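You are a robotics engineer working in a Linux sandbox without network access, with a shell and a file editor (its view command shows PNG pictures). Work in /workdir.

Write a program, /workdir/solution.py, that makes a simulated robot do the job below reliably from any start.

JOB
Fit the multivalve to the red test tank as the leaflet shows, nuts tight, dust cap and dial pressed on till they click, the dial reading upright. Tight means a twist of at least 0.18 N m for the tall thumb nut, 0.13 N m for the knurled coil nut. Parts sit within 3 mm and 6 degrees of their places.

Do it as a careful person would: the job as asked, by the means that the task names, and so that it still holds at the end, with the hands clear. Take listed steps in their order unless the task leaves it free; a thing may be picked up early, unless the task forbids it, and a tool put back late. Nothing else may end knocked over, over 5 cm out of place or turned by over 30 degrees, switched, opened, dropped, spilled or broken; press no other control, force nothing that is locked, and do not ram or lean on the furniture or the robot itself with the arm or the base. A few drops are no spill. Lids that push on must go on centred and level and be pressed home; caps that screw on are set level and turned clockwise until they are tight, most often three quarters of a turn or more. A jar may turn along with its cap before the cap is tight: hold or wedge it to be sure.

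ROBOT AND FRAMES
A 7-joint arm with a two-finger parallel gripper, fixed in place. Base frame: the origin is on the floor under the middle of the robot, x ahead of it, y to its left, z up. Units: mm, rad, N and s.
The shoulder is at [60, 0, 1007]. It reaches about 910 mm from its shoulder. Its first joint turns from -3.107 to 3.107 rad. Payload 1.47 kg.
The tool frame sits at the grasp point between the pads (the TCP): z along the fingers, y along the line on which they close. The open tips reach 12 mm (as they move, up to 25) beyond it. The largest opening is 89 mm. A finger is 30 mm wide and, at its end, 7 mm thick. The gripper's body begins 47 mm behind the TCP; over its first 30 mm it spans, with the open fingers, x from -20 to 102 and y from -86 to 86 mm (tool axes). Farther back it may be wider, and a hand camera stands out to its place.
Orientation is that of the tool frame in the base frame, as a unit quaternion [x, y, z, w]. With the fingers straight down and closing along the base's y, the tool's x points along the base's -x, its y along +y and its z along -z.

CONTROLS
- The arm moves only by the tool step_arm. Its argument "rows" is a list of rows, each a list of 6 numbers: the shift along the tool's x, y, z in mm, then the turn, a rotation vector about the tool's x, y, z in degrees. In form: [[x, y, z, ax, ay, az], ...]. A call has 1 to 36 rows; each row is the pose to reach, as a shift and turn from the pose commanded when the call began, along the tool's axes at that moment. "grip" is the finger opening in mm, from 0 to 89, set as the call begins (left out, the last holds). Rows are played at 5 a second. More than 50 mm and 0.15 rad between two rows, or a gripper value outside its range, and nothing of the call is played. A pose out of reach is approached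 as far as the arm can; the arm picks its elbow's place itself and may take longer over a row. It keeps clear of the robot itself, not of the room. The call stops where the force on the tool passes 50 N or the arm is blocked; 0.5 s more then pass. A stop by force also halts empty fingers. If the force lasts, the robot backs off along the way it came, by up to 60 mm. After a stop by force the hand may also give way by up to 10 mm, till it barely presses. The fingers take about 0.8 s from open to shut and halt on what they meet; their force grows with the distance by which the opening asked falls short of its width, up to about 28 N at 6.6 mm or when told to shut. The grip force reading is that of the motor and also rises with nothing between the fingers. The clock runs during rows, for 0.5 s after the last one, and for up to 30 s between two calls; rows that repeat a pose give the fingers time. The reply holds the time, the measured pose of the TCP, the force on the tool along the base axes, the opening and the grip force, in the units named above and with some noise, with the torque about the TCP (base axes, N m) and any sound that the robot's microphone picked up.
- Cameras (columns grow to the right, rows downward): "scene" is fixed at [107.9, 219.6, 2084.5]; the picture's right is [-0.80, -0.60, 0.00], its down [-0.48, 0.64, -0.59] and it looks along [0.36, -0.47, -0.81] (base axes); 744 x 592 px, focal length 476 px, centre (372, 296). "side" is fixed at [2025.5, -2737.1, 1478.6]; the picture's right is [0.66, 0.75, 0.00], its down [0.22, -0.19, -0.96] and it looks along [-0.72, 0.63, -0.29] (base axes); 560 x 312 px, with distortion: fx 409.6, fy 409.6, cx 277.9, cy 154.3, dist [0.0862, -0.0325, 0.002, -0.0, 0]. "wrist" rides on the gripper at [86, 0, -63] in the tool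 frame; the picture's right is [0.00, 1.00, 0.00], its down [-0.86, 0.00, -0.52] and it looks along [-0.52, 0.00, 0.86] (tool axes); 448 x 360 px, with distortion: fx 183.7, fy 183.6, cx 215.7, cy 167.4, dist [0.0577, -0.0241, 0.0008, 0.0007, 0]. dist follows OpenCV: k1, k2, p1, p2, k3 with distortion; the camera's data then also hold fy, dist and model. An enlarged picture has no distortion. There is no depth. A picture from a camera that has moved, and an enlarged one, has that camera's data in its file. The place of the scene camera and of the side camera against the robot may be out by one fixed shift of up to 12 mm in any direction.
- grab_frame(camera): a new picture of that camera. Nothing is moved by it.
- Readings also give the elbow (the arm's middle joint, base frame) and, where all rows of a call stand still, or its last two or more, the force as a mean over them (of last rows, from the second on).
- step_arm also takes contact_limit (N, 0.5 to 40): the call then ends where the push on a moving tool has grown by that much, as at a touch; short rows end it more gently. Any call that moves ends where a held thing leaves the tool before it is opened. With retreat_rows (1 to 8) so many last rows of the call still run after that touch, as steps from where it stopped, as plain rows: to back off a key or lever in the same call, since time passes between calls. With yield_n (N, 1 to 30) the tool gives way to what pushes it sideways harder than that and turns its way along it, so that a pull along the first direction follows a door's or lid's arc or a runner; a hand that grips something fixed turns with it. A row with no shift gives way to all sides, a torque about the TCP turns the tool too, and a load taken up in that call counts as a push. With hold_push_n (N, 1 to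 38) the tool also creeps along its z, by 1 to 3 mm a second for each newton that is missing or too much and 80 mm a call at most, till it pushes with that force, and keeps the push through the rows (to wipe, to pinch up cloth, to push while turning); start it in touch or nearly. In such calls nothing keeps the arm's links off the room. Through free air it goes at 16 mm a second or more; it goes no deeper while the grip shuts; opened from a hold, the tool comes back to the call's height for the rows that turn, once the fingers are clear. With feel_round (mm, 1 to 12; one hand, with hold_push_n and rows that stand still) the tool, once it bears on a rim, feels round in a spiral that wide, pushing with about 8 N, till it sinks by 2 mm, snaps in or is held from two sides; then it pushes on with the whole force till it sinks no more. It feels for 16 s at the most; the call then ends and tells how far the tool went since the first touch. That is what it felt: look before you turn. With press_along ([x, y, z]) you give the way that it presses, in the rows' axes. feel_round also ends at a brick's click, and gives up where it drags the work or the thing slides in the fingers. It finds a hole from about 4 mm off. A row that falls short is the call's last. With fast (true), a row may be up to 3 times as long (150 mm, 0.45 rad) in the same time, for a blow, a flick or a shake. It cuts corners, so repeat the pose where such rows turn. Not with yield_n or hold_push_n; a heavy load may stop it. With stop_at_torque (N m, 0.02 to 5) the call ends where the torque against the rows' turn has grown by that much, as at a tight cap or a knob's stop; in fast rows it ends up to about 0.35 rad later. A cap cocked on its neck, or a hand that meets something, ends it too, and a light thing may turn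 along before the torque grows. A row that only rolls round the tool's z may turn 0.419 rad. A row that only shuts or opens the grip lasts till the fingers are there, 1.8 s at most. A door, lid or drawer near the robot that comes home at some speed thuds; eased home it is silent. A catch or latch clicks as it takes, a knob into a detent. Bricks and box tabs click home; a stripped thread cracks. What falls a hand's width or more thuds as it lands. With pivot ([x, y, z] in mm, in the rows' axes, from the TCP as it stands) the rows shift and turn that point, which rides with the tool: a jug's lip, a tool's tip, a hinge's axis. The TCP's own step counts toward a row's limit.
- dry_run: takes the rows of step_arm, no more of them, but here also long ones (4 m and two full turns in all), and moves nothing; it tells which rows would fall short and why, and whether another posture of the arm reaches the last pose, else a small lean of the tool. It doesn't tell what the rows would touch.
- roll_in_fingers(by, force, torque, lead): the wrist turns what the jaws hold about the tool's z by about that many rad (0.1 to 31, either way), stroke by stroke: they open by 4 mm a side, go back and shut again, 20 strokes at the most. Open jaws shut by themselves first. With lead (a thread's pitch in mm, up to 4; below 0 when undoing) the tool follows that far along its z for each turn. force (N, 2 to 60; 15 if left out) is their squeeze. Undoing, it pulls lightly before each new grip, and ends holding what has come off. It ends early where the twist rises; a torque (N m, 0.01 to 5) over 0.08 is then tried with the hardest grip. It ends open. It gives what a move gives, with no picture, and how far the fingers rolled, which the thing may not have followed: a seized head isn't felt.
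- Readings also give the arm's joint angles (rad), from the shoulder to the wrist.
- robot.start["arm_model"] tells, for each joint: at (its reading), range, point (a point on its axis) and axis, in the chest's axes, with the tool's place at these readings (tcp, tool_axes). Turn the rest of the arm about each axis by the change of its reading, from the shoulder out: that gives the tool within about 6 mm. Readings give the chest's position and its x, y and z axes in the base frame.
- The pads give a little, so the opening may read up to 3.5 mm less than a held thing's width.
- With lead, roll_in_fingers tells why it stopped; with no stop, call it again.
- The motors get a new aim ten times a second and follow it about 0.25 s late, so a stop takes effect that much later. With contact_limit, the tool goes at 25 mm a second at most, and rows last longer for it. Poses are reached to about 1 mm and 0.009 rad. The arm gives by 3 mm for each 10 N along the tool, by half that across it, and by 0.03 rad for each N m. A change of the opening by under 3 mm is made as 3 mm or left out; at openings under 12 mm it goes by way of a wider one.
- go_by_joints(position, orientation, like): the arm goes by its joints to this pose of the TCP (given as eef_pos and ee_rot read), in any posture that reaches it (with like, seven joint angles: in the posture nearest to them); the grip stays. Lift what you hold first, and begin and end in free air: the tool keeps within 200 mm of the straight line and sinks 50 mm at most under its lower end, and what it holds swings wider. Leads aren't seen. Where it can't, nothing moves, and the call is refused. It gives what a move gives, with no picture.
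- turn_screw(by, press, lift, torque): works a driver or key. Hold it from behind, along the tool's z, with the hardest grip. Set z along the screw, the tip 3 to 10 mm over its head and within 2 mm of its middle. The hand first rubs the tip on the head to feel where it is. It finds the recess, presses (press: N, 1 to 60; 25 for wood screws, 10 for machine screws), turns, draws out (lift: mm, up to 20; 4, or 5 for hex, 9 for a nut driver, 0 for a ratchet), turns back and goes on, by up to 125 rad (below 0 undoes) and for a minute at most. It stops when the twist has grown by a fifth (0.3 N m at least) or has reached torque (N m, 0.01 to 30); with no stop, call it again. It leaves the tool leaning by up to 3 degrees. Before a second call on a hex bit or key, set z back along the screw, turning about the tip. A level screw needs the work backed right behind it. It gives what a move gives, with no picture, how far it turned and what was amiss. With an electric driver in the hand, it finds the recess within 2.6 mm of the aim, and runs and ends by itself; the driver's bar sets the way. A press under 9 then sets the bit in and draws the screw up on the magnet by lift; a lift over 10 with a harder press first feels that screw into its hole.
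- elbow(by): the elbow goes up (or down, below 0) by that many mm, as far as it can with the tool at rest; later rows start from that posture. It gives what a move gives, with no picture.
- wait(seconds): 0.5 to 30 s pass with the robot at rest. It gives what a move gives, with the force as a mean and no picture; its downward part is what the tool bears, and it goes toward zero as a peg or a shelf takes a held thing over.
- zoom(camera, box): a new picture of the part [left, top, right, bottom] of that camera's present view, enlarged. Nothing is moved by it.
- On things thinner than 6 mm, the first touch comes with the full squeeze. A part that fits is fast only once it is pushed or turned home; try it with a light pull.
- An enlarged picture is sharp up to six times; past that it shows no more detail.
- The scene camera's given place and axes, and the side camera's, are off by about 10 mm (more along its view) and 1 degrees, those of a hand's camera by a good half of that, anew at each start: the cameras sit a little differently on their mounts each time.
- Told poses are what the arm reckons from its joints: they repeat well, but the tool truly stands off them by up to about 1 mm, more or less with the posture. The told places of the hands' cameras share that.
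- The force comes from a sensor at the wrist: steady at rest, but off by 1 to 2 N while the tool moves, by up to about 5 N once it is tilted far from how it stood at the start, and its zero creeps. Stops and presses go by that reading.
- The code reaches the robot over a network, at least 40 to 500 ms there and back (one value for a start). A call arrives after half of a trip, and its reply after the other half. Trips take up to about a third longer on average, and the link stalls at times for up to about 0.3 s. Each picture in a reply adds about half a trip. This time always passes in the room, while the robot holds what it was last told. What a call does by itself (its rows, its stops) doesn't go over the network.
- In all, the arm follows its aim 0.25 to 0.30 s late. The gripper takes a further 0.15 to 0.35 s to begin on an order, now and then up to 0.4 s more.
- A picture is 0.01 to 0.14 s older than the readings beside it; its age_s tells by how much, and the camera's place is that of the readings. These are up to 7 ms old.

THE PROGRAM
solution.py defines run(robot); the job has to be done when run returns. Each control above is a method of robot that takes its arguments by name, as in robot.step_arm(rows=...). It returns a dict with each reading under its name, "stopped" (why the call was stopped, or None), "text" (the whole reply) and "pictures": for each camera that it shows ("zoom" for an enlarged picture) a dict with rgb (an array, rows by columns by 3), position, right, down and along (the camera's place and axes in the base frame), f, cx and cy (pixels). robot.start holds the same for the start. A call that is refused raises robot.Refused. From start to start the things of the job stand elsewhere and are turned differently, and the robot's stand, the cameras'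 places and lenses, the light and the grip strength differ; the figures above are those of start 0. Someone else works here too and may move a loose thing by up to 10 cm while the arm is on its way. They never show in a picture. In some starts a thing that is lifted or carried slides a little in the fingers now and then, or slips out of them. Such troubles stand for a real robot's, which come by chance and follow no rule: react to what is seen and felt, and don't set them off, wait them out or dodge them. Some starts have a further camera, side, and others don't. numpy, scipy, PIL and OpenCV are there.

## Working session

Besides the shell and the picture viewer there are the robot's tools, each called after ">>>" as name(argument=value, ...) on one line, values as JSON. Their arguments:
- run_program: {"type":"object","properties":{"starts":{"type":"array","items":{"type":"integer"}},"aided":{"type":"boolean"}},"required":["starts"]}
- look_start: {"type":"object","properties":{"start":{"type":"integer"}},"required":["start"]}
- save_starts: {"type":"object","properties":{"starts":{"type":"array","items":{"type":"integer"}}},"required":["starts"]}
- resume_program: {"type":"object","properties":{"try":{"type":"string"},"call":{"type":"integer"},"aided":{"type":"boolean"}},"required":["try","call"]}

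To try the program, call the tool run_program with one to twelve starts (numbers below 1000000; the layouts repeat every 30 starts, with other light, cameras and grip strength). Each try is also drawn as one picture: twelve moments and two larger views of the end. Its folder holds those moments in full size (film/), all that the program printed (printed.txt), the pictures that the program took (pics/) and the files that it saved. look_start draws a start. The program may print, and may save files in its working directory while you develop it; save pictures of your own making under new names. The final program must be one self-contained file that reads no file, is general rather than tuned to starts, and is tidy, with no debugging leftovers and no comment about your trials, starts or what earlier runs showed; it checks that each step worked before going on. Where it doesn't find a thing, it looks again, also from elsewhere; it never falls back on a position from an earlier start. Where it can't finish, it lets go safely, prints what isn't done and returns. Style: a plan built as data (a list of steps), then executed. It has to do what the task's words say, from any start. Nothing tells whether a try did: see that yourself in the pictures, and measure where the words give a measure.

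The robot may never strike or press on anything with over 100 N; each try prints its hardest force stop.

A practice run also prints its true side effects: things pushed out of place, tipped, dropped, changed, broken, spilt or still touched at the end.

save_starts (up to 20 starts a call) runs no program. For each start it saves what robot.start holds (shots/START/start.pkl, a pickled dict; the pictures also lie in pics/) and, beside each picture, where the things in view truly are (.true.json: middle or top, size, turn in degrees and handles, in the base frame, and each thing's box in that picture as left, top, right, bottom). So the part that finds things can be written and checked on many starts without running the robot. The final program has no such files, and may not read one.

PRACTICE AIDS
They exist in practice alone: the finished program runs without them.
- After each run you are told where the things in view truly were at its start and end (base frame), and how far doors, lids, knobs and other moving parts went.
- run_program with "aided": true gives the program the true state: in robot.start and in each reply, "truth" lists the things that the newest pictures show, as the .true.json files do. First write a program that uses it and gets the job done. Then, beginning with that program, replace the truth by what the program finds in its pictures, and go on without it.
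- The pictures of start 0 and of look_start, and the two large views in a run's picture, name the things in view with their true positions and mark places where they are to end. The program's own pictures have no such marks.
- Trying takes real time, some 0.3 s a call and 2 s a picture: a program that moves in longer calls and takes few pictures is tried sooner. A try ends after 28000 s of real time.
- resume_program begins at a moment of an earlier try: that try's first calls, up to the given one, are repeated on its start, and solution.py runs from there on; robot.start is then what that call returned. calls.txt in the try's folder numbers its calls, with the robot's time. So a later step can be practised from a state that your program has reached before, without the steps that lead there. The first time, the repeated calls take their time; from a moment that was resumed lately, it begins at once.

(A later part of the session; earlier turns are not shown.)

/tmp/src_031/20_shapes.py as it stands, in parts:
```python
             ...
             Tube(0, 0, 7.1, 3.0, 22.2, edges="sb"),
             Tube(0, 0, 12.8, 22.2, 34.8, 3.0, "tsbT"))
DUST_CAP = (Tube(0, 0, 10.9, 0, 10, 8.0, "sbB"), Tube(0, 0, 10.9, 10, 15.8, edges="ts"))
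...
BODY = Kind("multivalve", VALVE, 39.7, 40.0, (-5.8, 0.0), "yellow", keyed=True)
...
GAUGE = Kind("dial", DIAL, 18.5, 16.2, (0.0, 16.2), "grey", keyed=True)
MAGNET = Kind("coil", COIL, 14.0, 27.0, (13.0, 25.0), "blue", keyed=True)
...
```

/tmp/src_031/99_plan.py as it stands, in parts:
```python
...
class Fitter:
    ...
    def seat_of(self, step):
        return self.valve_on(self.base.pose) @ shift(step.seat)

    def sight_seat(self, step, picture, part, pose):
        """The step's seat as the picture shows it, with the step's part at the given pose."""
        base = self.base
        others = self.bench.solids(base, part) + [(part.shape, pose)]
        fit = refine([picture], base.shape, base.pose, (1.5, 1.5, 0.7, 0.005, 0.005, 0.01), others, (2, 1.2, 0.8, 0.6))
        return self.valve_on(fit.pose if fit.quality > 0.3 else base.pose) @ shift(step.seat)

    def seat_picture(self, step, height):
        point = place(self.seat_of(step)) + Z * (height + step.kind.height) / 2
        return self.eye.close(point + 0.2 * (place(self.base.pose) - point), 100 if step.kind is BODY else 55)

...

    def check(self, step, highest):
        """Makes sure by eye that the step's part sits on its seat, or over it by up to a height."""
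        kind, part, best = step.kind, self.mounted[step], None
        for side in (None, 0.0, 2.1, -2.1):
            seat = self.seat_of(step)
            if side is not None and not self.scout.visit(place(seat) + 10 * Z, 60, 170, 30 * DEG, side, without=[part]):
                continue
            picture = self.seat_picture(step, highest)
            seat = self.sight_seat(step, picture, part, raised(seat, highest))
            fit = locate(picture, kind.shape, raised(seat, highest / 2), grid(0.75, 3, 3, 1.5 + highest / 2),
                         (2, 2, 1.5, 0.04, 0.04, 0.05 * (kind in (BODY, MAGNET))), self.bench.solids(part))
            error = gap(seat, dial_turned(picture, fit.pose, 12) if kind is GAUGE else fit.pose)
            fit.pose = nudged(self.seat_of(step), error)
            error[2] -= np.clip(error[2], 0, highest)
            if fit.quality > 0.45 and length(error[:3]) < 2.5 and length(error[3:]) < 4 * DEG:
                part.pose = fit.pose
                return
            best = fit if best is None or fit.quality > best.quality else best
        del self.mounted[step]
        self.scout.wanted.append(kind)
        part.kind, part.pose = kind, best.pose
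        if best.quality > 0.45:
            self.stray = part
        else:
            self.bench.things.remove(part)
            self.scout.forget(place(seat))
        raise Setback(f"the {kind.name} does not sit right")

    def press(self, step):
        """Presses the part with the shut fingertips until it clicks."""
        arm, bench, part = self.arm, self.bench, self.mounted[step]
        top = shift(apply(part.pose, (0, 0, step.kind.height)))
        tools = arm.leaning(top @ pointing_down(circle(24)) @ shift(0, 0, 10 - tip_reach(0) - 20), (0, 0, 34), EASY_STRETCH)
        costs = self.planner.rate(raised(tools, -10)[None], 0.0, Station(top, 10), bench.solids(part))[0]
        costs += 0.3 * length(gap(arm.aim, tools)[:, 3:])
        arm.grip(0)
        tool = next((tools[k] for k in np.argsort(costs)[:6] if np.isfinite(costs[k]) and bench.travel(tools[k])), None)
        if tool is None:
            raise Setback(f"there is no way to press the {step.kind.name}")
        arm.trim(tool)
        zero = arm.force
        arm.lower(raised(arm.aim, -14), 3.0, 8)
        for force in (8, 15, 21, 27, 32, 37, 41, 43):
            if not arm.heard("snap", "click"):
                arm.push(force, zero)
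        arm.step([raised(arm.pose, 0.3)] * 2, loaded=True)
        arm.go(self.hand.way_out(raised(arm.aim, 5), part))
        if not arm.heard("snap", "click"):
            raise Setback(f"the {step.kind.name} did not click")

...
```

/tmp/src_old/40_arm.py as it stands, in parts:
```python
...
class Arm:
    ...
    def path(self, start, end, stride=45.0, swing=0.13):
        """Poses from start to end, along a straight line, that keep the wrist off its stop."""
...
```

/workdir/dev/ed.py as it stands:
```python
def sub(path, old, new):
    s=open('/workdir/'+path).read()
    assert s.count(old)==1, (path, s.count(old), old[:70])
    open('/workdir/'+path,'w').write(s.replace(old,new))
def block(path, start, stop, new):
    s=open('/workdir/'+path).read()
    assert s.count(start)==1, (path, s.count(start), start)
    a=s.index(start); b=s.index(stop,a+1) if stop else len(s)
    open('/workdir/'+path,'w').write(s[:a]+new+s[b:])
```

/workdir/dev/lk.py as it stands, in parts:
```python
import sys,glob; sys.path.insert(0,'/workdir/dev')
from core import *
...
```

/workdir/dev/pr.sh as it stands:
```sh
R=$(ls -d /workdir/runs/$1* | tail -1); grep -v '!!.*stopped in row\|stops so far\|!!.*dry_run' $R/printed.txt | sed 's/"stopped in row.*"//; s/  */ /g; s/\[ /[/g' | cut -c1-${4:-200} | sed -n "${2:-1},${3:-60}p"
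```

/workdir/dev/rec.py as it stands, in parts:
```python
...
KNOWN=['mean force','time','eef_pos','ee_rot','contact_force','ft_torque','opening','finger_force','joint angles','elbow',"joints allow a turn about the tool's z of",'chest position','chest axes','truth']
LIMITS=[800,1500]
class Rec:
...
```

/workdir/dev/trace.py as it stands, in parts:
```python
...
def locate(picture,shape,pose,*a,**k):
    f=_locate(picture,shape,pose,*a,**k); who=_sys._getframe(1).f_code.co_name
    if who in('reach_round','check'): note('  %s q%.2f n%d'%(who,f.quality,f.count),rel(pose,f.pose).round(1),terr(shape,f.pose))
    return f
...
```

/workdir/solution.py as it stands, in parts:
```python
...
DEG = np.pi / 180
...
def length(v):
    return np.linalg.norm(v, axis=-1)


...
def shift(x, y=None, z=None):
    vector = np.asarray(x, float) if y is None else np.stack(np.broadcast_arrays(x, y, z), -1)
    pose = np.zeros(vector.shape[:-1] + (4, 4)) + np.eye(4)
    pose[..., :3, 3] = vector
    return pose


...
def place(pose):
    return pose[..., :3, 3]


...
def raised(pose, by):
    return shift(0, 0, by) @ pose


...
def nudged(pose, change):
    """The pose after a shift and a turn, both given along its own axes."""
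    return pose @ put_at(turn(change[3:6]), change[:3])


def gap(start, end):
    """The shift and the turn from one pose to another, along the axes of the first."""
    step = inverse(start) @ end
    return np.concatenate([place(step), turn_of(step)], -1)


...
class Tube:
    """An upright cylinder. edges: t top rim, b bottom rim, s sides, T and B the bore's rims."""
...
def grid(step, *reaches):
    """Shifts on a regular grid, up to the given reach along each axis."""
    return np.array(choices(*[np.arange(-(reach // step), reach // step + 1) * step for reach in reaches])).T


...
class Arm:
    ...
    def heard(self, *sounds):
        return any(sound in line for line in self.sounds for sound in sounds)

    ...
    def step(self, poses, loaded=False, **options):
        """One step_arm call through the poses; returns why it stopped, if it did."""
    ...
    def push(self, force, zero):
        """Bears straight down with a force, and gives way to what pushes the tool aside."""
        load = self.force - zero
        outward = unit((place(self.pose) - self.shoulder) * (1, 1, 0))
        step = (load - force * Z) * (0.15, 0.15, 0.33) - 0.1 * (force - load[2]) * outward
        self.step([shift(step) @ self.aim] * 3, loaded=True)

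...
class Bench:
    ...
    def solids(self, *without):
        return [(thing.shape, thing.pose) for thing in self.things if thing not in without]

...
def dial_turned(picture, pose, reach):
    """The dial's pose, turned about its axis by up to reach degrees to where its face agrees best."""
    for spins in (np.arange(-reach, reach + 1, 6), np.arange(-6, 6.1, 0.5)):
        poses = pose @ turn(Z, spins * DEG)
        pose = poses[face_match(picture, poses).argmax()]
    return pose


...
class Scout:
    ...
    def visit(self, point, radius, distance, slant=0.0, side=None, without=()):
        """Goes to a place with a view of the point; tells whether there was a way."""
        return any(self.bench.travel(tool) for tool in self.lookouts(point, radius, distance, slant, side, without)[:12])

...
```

```bash
cd /workdir && ls runs | tail -20 && for r in 031_start5 031_start4; do echo == $r; sh dev/pr.sh $r 1 1000 170 | grep -a 'check\|=====\|base\|push\|twist\|Setback' | head -90; done
```

```text
027_start14
027_start17
027_start18
027_start3
027_start4
027_start5
027_start7
027_start8
028_start5
029_start1
029_start5
030_start1
031_start4
031_start5
032_start0
032_start14
032_start33
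032_start4
032_start47
032_start5
== 031_start5
[24 t29] ===== seal ring round the collar real 44
[47 t80] base q0.73 n106 [-0.81 0.1 0.37 0.01 -0.02 -0.02]
[49 t82] base q0.76 n98 [-0.6 0.09 0.27 0.01 -0.01 -0.01]
[51 t83] base q0.76 n94 [-0.67 0.16 0.32 0.01 -0.01 -0.01]
[60 t94] base q0.84 n145 [-0.71 0.18 0.87 0.02 0.12 -0.03]
[60 t94] check q0.77 n274 [1.1 -0.5 0.9 0.2 -0.3 0. ] TRUE-EST [1. -0.3 -2.6] tilt 0/0
[60 t94] ===== multivalve on the studs real 99
[77 t122] base q0.84 n95 [0.19 -0.12 -0.01 -0. 0. -0.03]
[84 t134] call step_arm {'hold_push_n': 6, 'feel_round': 3} stopped in row 3: it sank and bears again, or is held from t [549.7 142.6 831.3] [-1.71 -0.41 -1.94]
[85 t136] call step_arm {'hold_push_n': 1} [550.5 142.6 831.3] [-0.91 -0.06 -4.93]
[88 t140] base q0.84 n41 [0.02 -0.13 0.02 0. -0. -0. ]
[88 t140] check q0.72 n462 [0.1 0.4 1. -0.1 -0.2 -0.1] 
[88 t140] ===== first thumb nut tight real 145
[142 t222] base q0.67 n257 [0.1 0.33 -0. 0.06 0.04 0.34]
[153 t236] base q0.67 n226 [0.36 0.08 0.07 0.01 0.03 0.05]
[153 t236] check q0.77 n274 [-2.5 -2.7 0.1 -0.5 0.5 -0. ] TRUE-EST [3. 2.8 1.6] tilt 0/1
[156 t239] base q0.73 n210 [0.02 0.74 0.14 -0. 0.03 -0.03]
[156 t239] check q0.79 n258 [-2.8 -0.5 -0.1 -0. 1.1 -0. ] TRUE-EST [3.5 0. 1.7] tilt 0/1
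[159 t243] base q0.64 n264 [0.13 0.89 0.21 -0.01 0.04 0.23]
[159 t243] check q0.76 n262 [0.8 -1.4 1.1 0.7 0.3 -0. ] TRUE-EST [-0.1 1.2 0.5] tilt 0/1
 !! 168 roll_in_fingers ['fingers rolled: 13.928', 'strokes: 7', 'stopped: the twist at the wrist rose to the torque asked for']
[168 t384] call roll_in_fingers {'by': 20.0} the twist at the wrist rose to the torque asked for [478.8 139.5 870.5] [-0.84 0.05 -0.04]
[171 t388] twist 0.2811971999323888
[173 t390] base q0.78 n208 [0.28 0.38 0.33 0.01 0.06 0.12]
[173 t390] check q0.74 n275 [-0.4 -0. -0.2 0.6 -0.5 -0. ] TRUE-EST [1.2 0.3 -1.7] tilt 0/1
[173 t390] ===== second thumb nut tight real 390
[222 t466] base q0.74 n257 [-0.61 -1.06 0.13 0.1 0.02 0.14]
[234 t481] base q0.71 n284 [-0.43 -0.47 0.06 0.06 0.04 0.16]
[234 t481] check q0.74 n272 [-2.8 -2.8 0. -0.7 0.5 0. ] TRUE-EST [3. 2.5 1.3] tilt 0/1
[237 t484] base q0.79 n225 [0.28 -0.33 -0.21 0.06 -0. 0.06]
[237 t484] check q0.74 n263 [-3.8 -0.2 -0.1 -0.2 1.1 0. ] TRUE-EST [3.2 0.1 1.6] tilt 0/1
[240 t488] base q0.72 n267 [-0.25 -0.45 -0.08 0.04 -0.01 0.04]
[240 t488] check q0.72 n258 [0.6 -1.5 1.1 0.5 -0.1 -0. ] TRUE-EST [-0.3 1.7 0.3] tilt 0/1
 !! 252 roll_in_fingers ['fingers rolled: 13.928', 'strokes: 7', 'stopped: the twist at the wrist rose to the torque asked for']
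[252 t633] call roll_in_fingers {'by': 20.0} the twist at the wrist rose to the torque asked for [610.2 140. 861. ] [-0.88 0.04 0.22]
[257 t639] twist 0.3403102182302689
[259 t641] base q0.78 n230 [0.09 -0.44 0.01 0.04 0. 0.05]
[259 t641] check q0.75 n274 [-0.8 -0.2 -0.2 -0.3 -0.5 -0. ] TRUE-EST [0.9 0.2 -1.9] tilt 0/1
[259 t641] ===== dust cap clicked on real 613
[276 t667] base q0.68 n223 [-0.15 0.06 0.03 0. 0.01 0.16]
[280 t677] call step_arm {'hold_push_n': 6, 'feel_round': 3} stopped in row 3: it sank and bears again, or is held from t [551.7 118.3 861.3] [-2.28 0.24 5.31]
[281 t679] call step_arm {'hold_push_n': 1} [551.6 118.4 861.3] [-0.48 0.27 0.71]
[284 t682] base q0.71 n269 [-0.12 0.14 0.1 -0.01 0.01 0.17]
[284 t682] check q0.77 n131 [-1.2 0.3 -0.6 0.5 0.9 0. ] TRUE-EST [1.5 -0.3 -0.4] tilt 0/1
[291 t691] push 8 [0.22 0.46 4.18] z 874.5
[292 t692] push 15 [-0.39 0. 8.61] z 874.3
[293 t694] push 21 [-1.43 -0.51 14.59] z 874.2
[294 t695] push 27 [-2.46 -0.32 20.4 ] z 873.8
[295 t696] push 32 [-2.44 0.06 24.07] z 872.9
[298 t699] base q0.72 n224 [-0.16 0.36 0.01 0.02 -0.01 0.18]
[298 t699] check q0.72 n108 [-0.6 0.4 -0.5 0.5 1. 0. ] TRUE-EST [1. -0.6 -0.8] tilt 0/1
[298 t699] ===== dial clicked on upright real 683
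[316 t726] base q0.80 n183 [0.27 0.35 0.1 0. -0. 0.06]
[323 t741] call step_arm {'hold_push_n': 6, 'feel_round': 3} stopped in row 3: it sank and bears again, or is held from t [520.6 140.1 866. ] [-1.95 -0.09 5.69]
[324 t743] call step_arm {'hold_push_n': 1} [520.7 140.3 866. ] [-0.85 -0.15 0.8 ]
[327 t746] base q0.81 n141 [0. 0.06 0.17 -0. 0.01 0.08]
[327 t746] check q0.98 n186 [-0.4 0.5 0.9 0.2 0.1 -0. ] TRUE-EST [1.2 0.6 -1.7] tilt 0/0 yaw 1
[335 t756] push 8 [-0.19 -0.78 4.55] z 878.5
[336 t757] push 15 [-1.66 -0.5 9.26] z 878.4
[337 t758] push 21 [-1.81 -0.55 14.26] z 878.1
[338 t760] push 27 [-2.26 -1.19 19.14] z 877.2
[341 t763] base q0.86 n138 [0.22 0.06 0.15 0.02 0.02 0.04]
[341 t763] check q0.98 n162 [-0.5 0.1 0.3 0.2 0.3 -0. ] TRUE-EST [1.1 -0.1 -1.6] tilt 0/0 yaw 1
[341 t763] ===== coil on its post real 760
[362 t794] base q0.66 n250 [0.14 -0.37 -0.07 -0.02 0.02 0.18]
[369 t805] call step_arm {'hold_push_n': 6, 'feel_round': 3} stopped in row 3: it sank and bears again, or is held from t [563.7 166.7 867. ] [-1.78 -1.03 2.03]
[370 t807] call step_arm {'hold_push_n': 1} [563.8 166.8 867. ] [-1.37 -0.1 0.2 ]
[373 t810] base q0.64 n240 [0.41 -0.85 -0.13 -0. 0.04 0.19]
[373 t810] check q0.79 n285 [0.3 -0. 1.9 0.3 -0.3 -0.6] TRUE-EST [-0. 0.5 -3.1] tilt 0/0 yaw 1
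[373 t810] ===== coil nut tight real 812
[391 t840] base q0.66 n237 [0.01 -0.28 -0.11 -0.04 0.02 0.16]
[400 t852] base q0.67 n198 [0.03 -0.07 -0.17 -0.02 0.01 0.05]
[400 t852] check q0.77 n151 [-1.3 -1.7 2.4 -0.1 0.3 -0. ] TRUE-EST [1.9 1.3 -0.3] tilt 0/0
 !! 412 roll_in_fingers ['fingers rolled: 14.992', 'strokes: 7', 'stopped: the twist at the wrist rose to the torque asked for']
[412 t992] call roll_in_fingers {'by': 20.0} the twist at the wrist rose to the torque asked for [561.9 157.2 884. ] [-1.36 0.27 0.3 ]
[415 t997] twist 0.2696459372220613
[417 t999] base q0.64 n193 [-0.15 0.47 -0.35 -0.02 0. -0.01]
[417 t999] check q0.82 n116 [1.4 -1. 1.3 -0.1 -0.2 -0. ] TRUE-EST [-0.6 0.1 -2.3] tilt 0/1
== 031_start4
[23 t29] ===== seal ring round the collar real 44
[44 t94] base q0.70 n94 [-0.53 -0.24 0.29 0.01 -0.02 -0. ]
[53 t104] base q0.88 n139 [-0.23 -0.26 0.85 0.05 0.14 0. ]
[53 t104] check q0.80 n278 [1.1 -0.7 1.1 -0. -0.3 -0. ] TRUE-EST [-0.9 1.2 -2.2] tilt 0/0
[53 t104] ===== multivalve on the studs real 101
[69 t132] base q0.89 n108 [0.04 -0.47 0.01 0. 0. -0.04]
[76 t144] base q0.69 n37 [0.02 -0.35 0.02 0. -0. 0. ]
[76 t144] check q0.70 n456 [0.3 -0. 0.3 0. 0. -0.3] 
[76 t144] ===== first thumb nut tight real 136
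[132 t237] base q0.70 n275 [1.05 0.34 0.18 0.03 0.1 0.2 ]
[139 t263] call step_arm {'hold_push_n': 6, 'feel_round': 3} [579. 186. 874.5] [0.71 0.53 5.65]
[140 t264] call step_arm {'hold_push_n': 1} [577.6 186.4 875. ] [0. -0.38 2.49]
Setback: the thumb nut has turned in the fingers.
[206 t360] base q0.70 n277 [1.11 0.13 0.43 0.01 0.07 0.21]
[218 t376] base q0.70 n264 [1.02 0.04 0.17 0.04 0.04 0.29]
[218 t376] check q0.67 n275 [-0.6 -3. 0.8 -0.4 0.1 0. ] TRUE-EST [0.7 2.1 1.8] tilt 0/0
[221 t379] base q0.77 n241 [0.93 -0.37 0.03 0.06 0.03 -0.04]
[221 t379] check q0.78 n261 [-2.2 -2.2 1.4 -0.8 0.7 0. ] TRUE-EST [1.1 0.4 1.4] tilt 0/1
[224 t382] base q0.67 n262 [1.78 0.06 0.29 0.01 0.01 0.11]
[224 t382] check q0.73 n258 [1.7 -0.9 0.1 0.3 0.2 -0. ] TRUE-EST [-2.9 2.8 2.4] tilt 0/0
 !! 233 roll_in_fingers ['fingers rolled: 14.364', 'strokes: 7', 'stopped: the twist at the wrist rose to the torque asked for']
[233 t524] call roll_in_fingers {'by': 20.0} the twist at the wrist rose to the torque asked for [577.6 185.6 867.6] [-0.09 -0.34 -0.07]
[236 t528] twist 0.34948432928207285
[238 t530] base q0.81 n207 [0.14 -0.25 0.39 -0. 0.05 -0.03]
[238 t530] check q0.75 n274 [-0.4 -0.4 -0.2 0.4 -0.7 -0. ] TRUE-EST [-0.4 -0.3 -0.8] tilt 0/1
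[238 t530] ===== second thumb nut tight real 506
[257 t560] base q0.75 n258 [0.26 0.12 0.26 0.03 0.01 0.09]
[269 t574] base q0.80 n243 [-0.05 -0.08 0.27 0.04 -0.02 0.03]
[269 t574] check q0.72 n271 [-1.2 -3.5 -0. -0.7 0.5 0. ] TRUE-EST [2.6 2.9 2.6] tilt 0/1
[272 t577] base q0.78 n278 [-0.26 0.27 0.12 0.07 -0.01 0.08]
[272 t577] check q0.75 n266 [-2.8 -2.2 -0.3 0.1 1. -0. ] TRUE-EST [2.7 0.7 3. ] tilt 0/1
[275 t580] base q0.77 n213 [0.51 0.44 -0.1 0.06 0.04 0.09]
[275 t580] check q0.75 n261 [1.5 -0.1 0. 0.2 0.6 0. ] TRUE-EST [-2.4 2.6 2.9] tilt 0/1
 !! 287 roll_in_fingers ['fingers rolled: 14.19', 'strokes: 7', 'stopped: the twist at the wrist rose to the torque asked for']
[287 t725] call roll_in_fingers {'by': 20.0} the twist at the wrist rose to the torque asked for [672. 91.6 864. ] [0.01 -0.46 -0.4 ]
[291 t730] twist 0.2423221800400232
[293 t732] base q0.80 n189 [-0.35 0.27 0.21 -0.01 0. -0.01]
[293 t732] check q0.74 n275 [-0.7 0.3 0.1 0.5 -1.2 0. ] TRUE-EST [0.1 -0. -0.8] tilt 0/1
[293 t732] ===== dust cap clicked on real 678
[310 t762] base q0.80 n285 [0.8 -0.06 0.36 0.05 0.06 0.15]
[319 t774] base q0.82 n280 [0.9 0.15 0.26 0.08 0.05 0.13]
[319 t774] check q0.82 n132 [0.3 -0.7 -0.6 0.1 -0.4 0. ] TRUE-EST [-0.7 2.4 0.8] tilt 0/0
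[325 t782] push 8 [-0.37 -1. 3.74] z 873.5
[326 t783] push 15 [-0.09 -0.39 7.21] z 873.4
[327 t784] push 21 [-1.18 -1. 13.66] z 873.2
[328 t785] push 27 [-0.02 -0.59 17.67] z 872.2
[331 t788] base q0.81 n279 [0.63 0.25 0.13 0.06 0.06 0.14]
[331 t788] check q0.79 n108 [0.6 -0.4 -0.7 -0.2 -0.7 -0. ] TRUE-EST [-1. 1.1 0.7] tilt 0/1
[331 t788] ===== dial clicked on upright real 733
[349 t815] base q0.73 n277 [0.26 -0.02 0.15 0.02 0. 0.08]
[356 t829] call step_arm {'hold_push_n': 6, 'feel_round': 3} stopped in row 3: it sank and bears again, or is held from t [616.9 154.8 865.8] [-1.58 -0.65 5.14]
[357 t831] call step_arm {'hold_push_n': 1} [617. 154.7 865.8] [-0.28 -0.18 0.95]
[360 t834] base q0.76 n231 [0.32 -0.02 0.08 -0.03 -0.01 0. ]
[360 t834] check q0.99 n186 [-0.2 -1.3 1. 0.5 -0.3 0. ] TRUE-EST [0.9 0.8 -0.6] tilt 0/1 yaw 2
[365 t842] push 8 [-0.29 0.03 3.81] z 877.7
[366 t843] push 15 [-0.33 0.46 8. ] z 877.7
[367 t844] push 21 [-1.01 -0.03 13.25] z 877.6
[368 t845] push 27 [-0.66 0.21 19.21] z 877.5
[369 t846] push 32 [-1.66 -0.24 24.53] z 877.3
[370 t848] push 37 [-1.61 -0.08 29.15] z 876.3
[373 t850] base q0.75 n258 [0.69 -0.01 0.12 -0.03 0.02 0.07]
[373 t850] check q0.98 n166 [-0.1 -0.6 0.8 0.3 -0.2 -0. ] TRUE-EST [0.1 0.7 -0.9] tilt 0/0 yaw 2
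[373 t850] ===== coil on its post real 810
[394 t885] base q0.74 n271 [0.39 0.15 0.05 -0.01 0.04 0.07]
[401 t897] call step_arm {'hold_push_n': 6, 'feel_round': 3} stopped in row 3: it sank and bears again, or is held from t [659.8 144.4 864. ] [-1.21 -0.99 2.76]
[402 t898] call step_arm {'hold_push_n': 1} [659.9 144.3 864. ] [-0.58 -0.24 0.26]
[405 t902] base q0.70 n255 [0.26 -0.06 0.17 -0.04 0.06 0.13]
[405 t902] check q0.86 n280 [0.2 0.4 1.7 0.1 -0.4 -1.3] TRUE-EST [-1. 0.5 -1.9] tilt 0/0 yaw 2
[405 t902] ===== coil nut tight real 866
[422 t928] base q0.61 n217 [0.29 0.03 0.08 0.01 -0.01 0.12]
[434 t943] base q0.72 n240 [0.72 0.08 0.02 -0.04 0.03 0.15]
[434 t943] check q0.84 n151 [-0.2 -0.4 3.9 0.2 0.1 0. ] TRUE-EST [-0.3 1.6 -0.7] tilt 0/0
 !! 444 roll_in_fingers ['fingers rolled: 14.818', 'strokes: 7', 'stopped: the twist at the wrist rose to the torque asked for']
[444 t1080] call roll_in_fingers {'by': 20.0} the twist at the wrist rose to the torque asked for [650.4 136.8 883.9] [-0.24 -0.6 -0.17]
[447 t1085] twist 0.22848873775778092
[449 t1087] base q0.71 n126 [0.29 0.09 0.02 -0.01 0.02 0.05]
[449 t1087] check q0.82 n151 [-0.6 0.1 1.4 -0.4 0.5 -0. ] TRUE-EST [-0.1 0.7 -1.4] tilt 0/1
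```

```bash
cd /workdir && cat > /tmp/e1.py <<'EOF'
import sys; sys.path.insert(0,'/workdir/dev')
from ed import *
sub('src/20_shapes.py','Tube(0, 0, 12.8, 22.2, 34.8, 3.0, "tsbT")','Tube(0, 0, 12.6, 22.2, 34.8, 3.0, "tsbT")')
block('src/99_plan.py','    def check(self, step, highest):','        del self.mounted[step]','''    def check(self, step, highest):
        """Makes sure by eye that the step's part sits on its seat, or over it by up to a height."""
        kind, part, best = step.kind, self.mounted[step], None
        for side in (None, 0.0, 2.1, -2.1):
            seat = self.seat_of(step)
            if side is not None and not self.scout.visit(place(seat) + 10 * Z, 60, 170, 30 * DEG, side, without=[part]):
                continue
            picture = self.seat_picture(step, highest)
            seat = self.sight_seat(step, picture, part, raised(seat, highest))
            fit = locate(picture, kind.shape, raised(seat, highest / 2), grid(0.75, 3, 3, 1.5 + highest / 2),
                         (2, 2, 1.5, 0.04, 0.04, 0.05 * (kind in (BODY, MAGNET))), self.bench.solids(part))
            pose = dial_turned(picture, fit.pose, 12) if kind is GAUGE else fit.pose
            # The distance shows only through the part's size, which is known to a third of a mm.
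            doubts = np.linspace(-0.33, 0.33, 23)
            offsets = gap(seat, shift(np.outer(doubts, place(pose) - picture.eye) / kind.radius) @ pose)
            misses = length(offsets[:, :3] - np.outer(np.clip(offsets[:, 2], 0, highest), Z))
            k = (misses + 2 * np.abs(doubts)).argmin()
            fit.pose = nudged(self.seat_of(step), offsets[k])
            if fit.quality > 0.45 and misses[k] < 2.0 and length(offsets[k, 3:]) < 4 * DEG:
                part.pose = fit.pose
                return
            best = fit if best is None or fit.quality > best.quality else best
''')
sub('src/99_plan.py','''        for force in (8, 15, 21, 27, 32, 37, 41, 43):
            if not arm.heard("snap", "click"):
                arm.push(force, zero)
''','''        for _ in range(14):
            load = arm.force[2] - zero[2]
            if arm.heard("snap", "click") or load > 40:
                break
            arm.push(min(load + 11, 46), zero)
''')
sub('dev/rec.py','LIMITS=[800,1500]','LIMITS=[1300,5000]')
EOF
python3 /tmp/e1.py && python3 dev/build.py dev/rec.py dev/trace.py && python3 -c "import ast;ast.parse(open('solution.py').read())"
```

```text
(no output)
```

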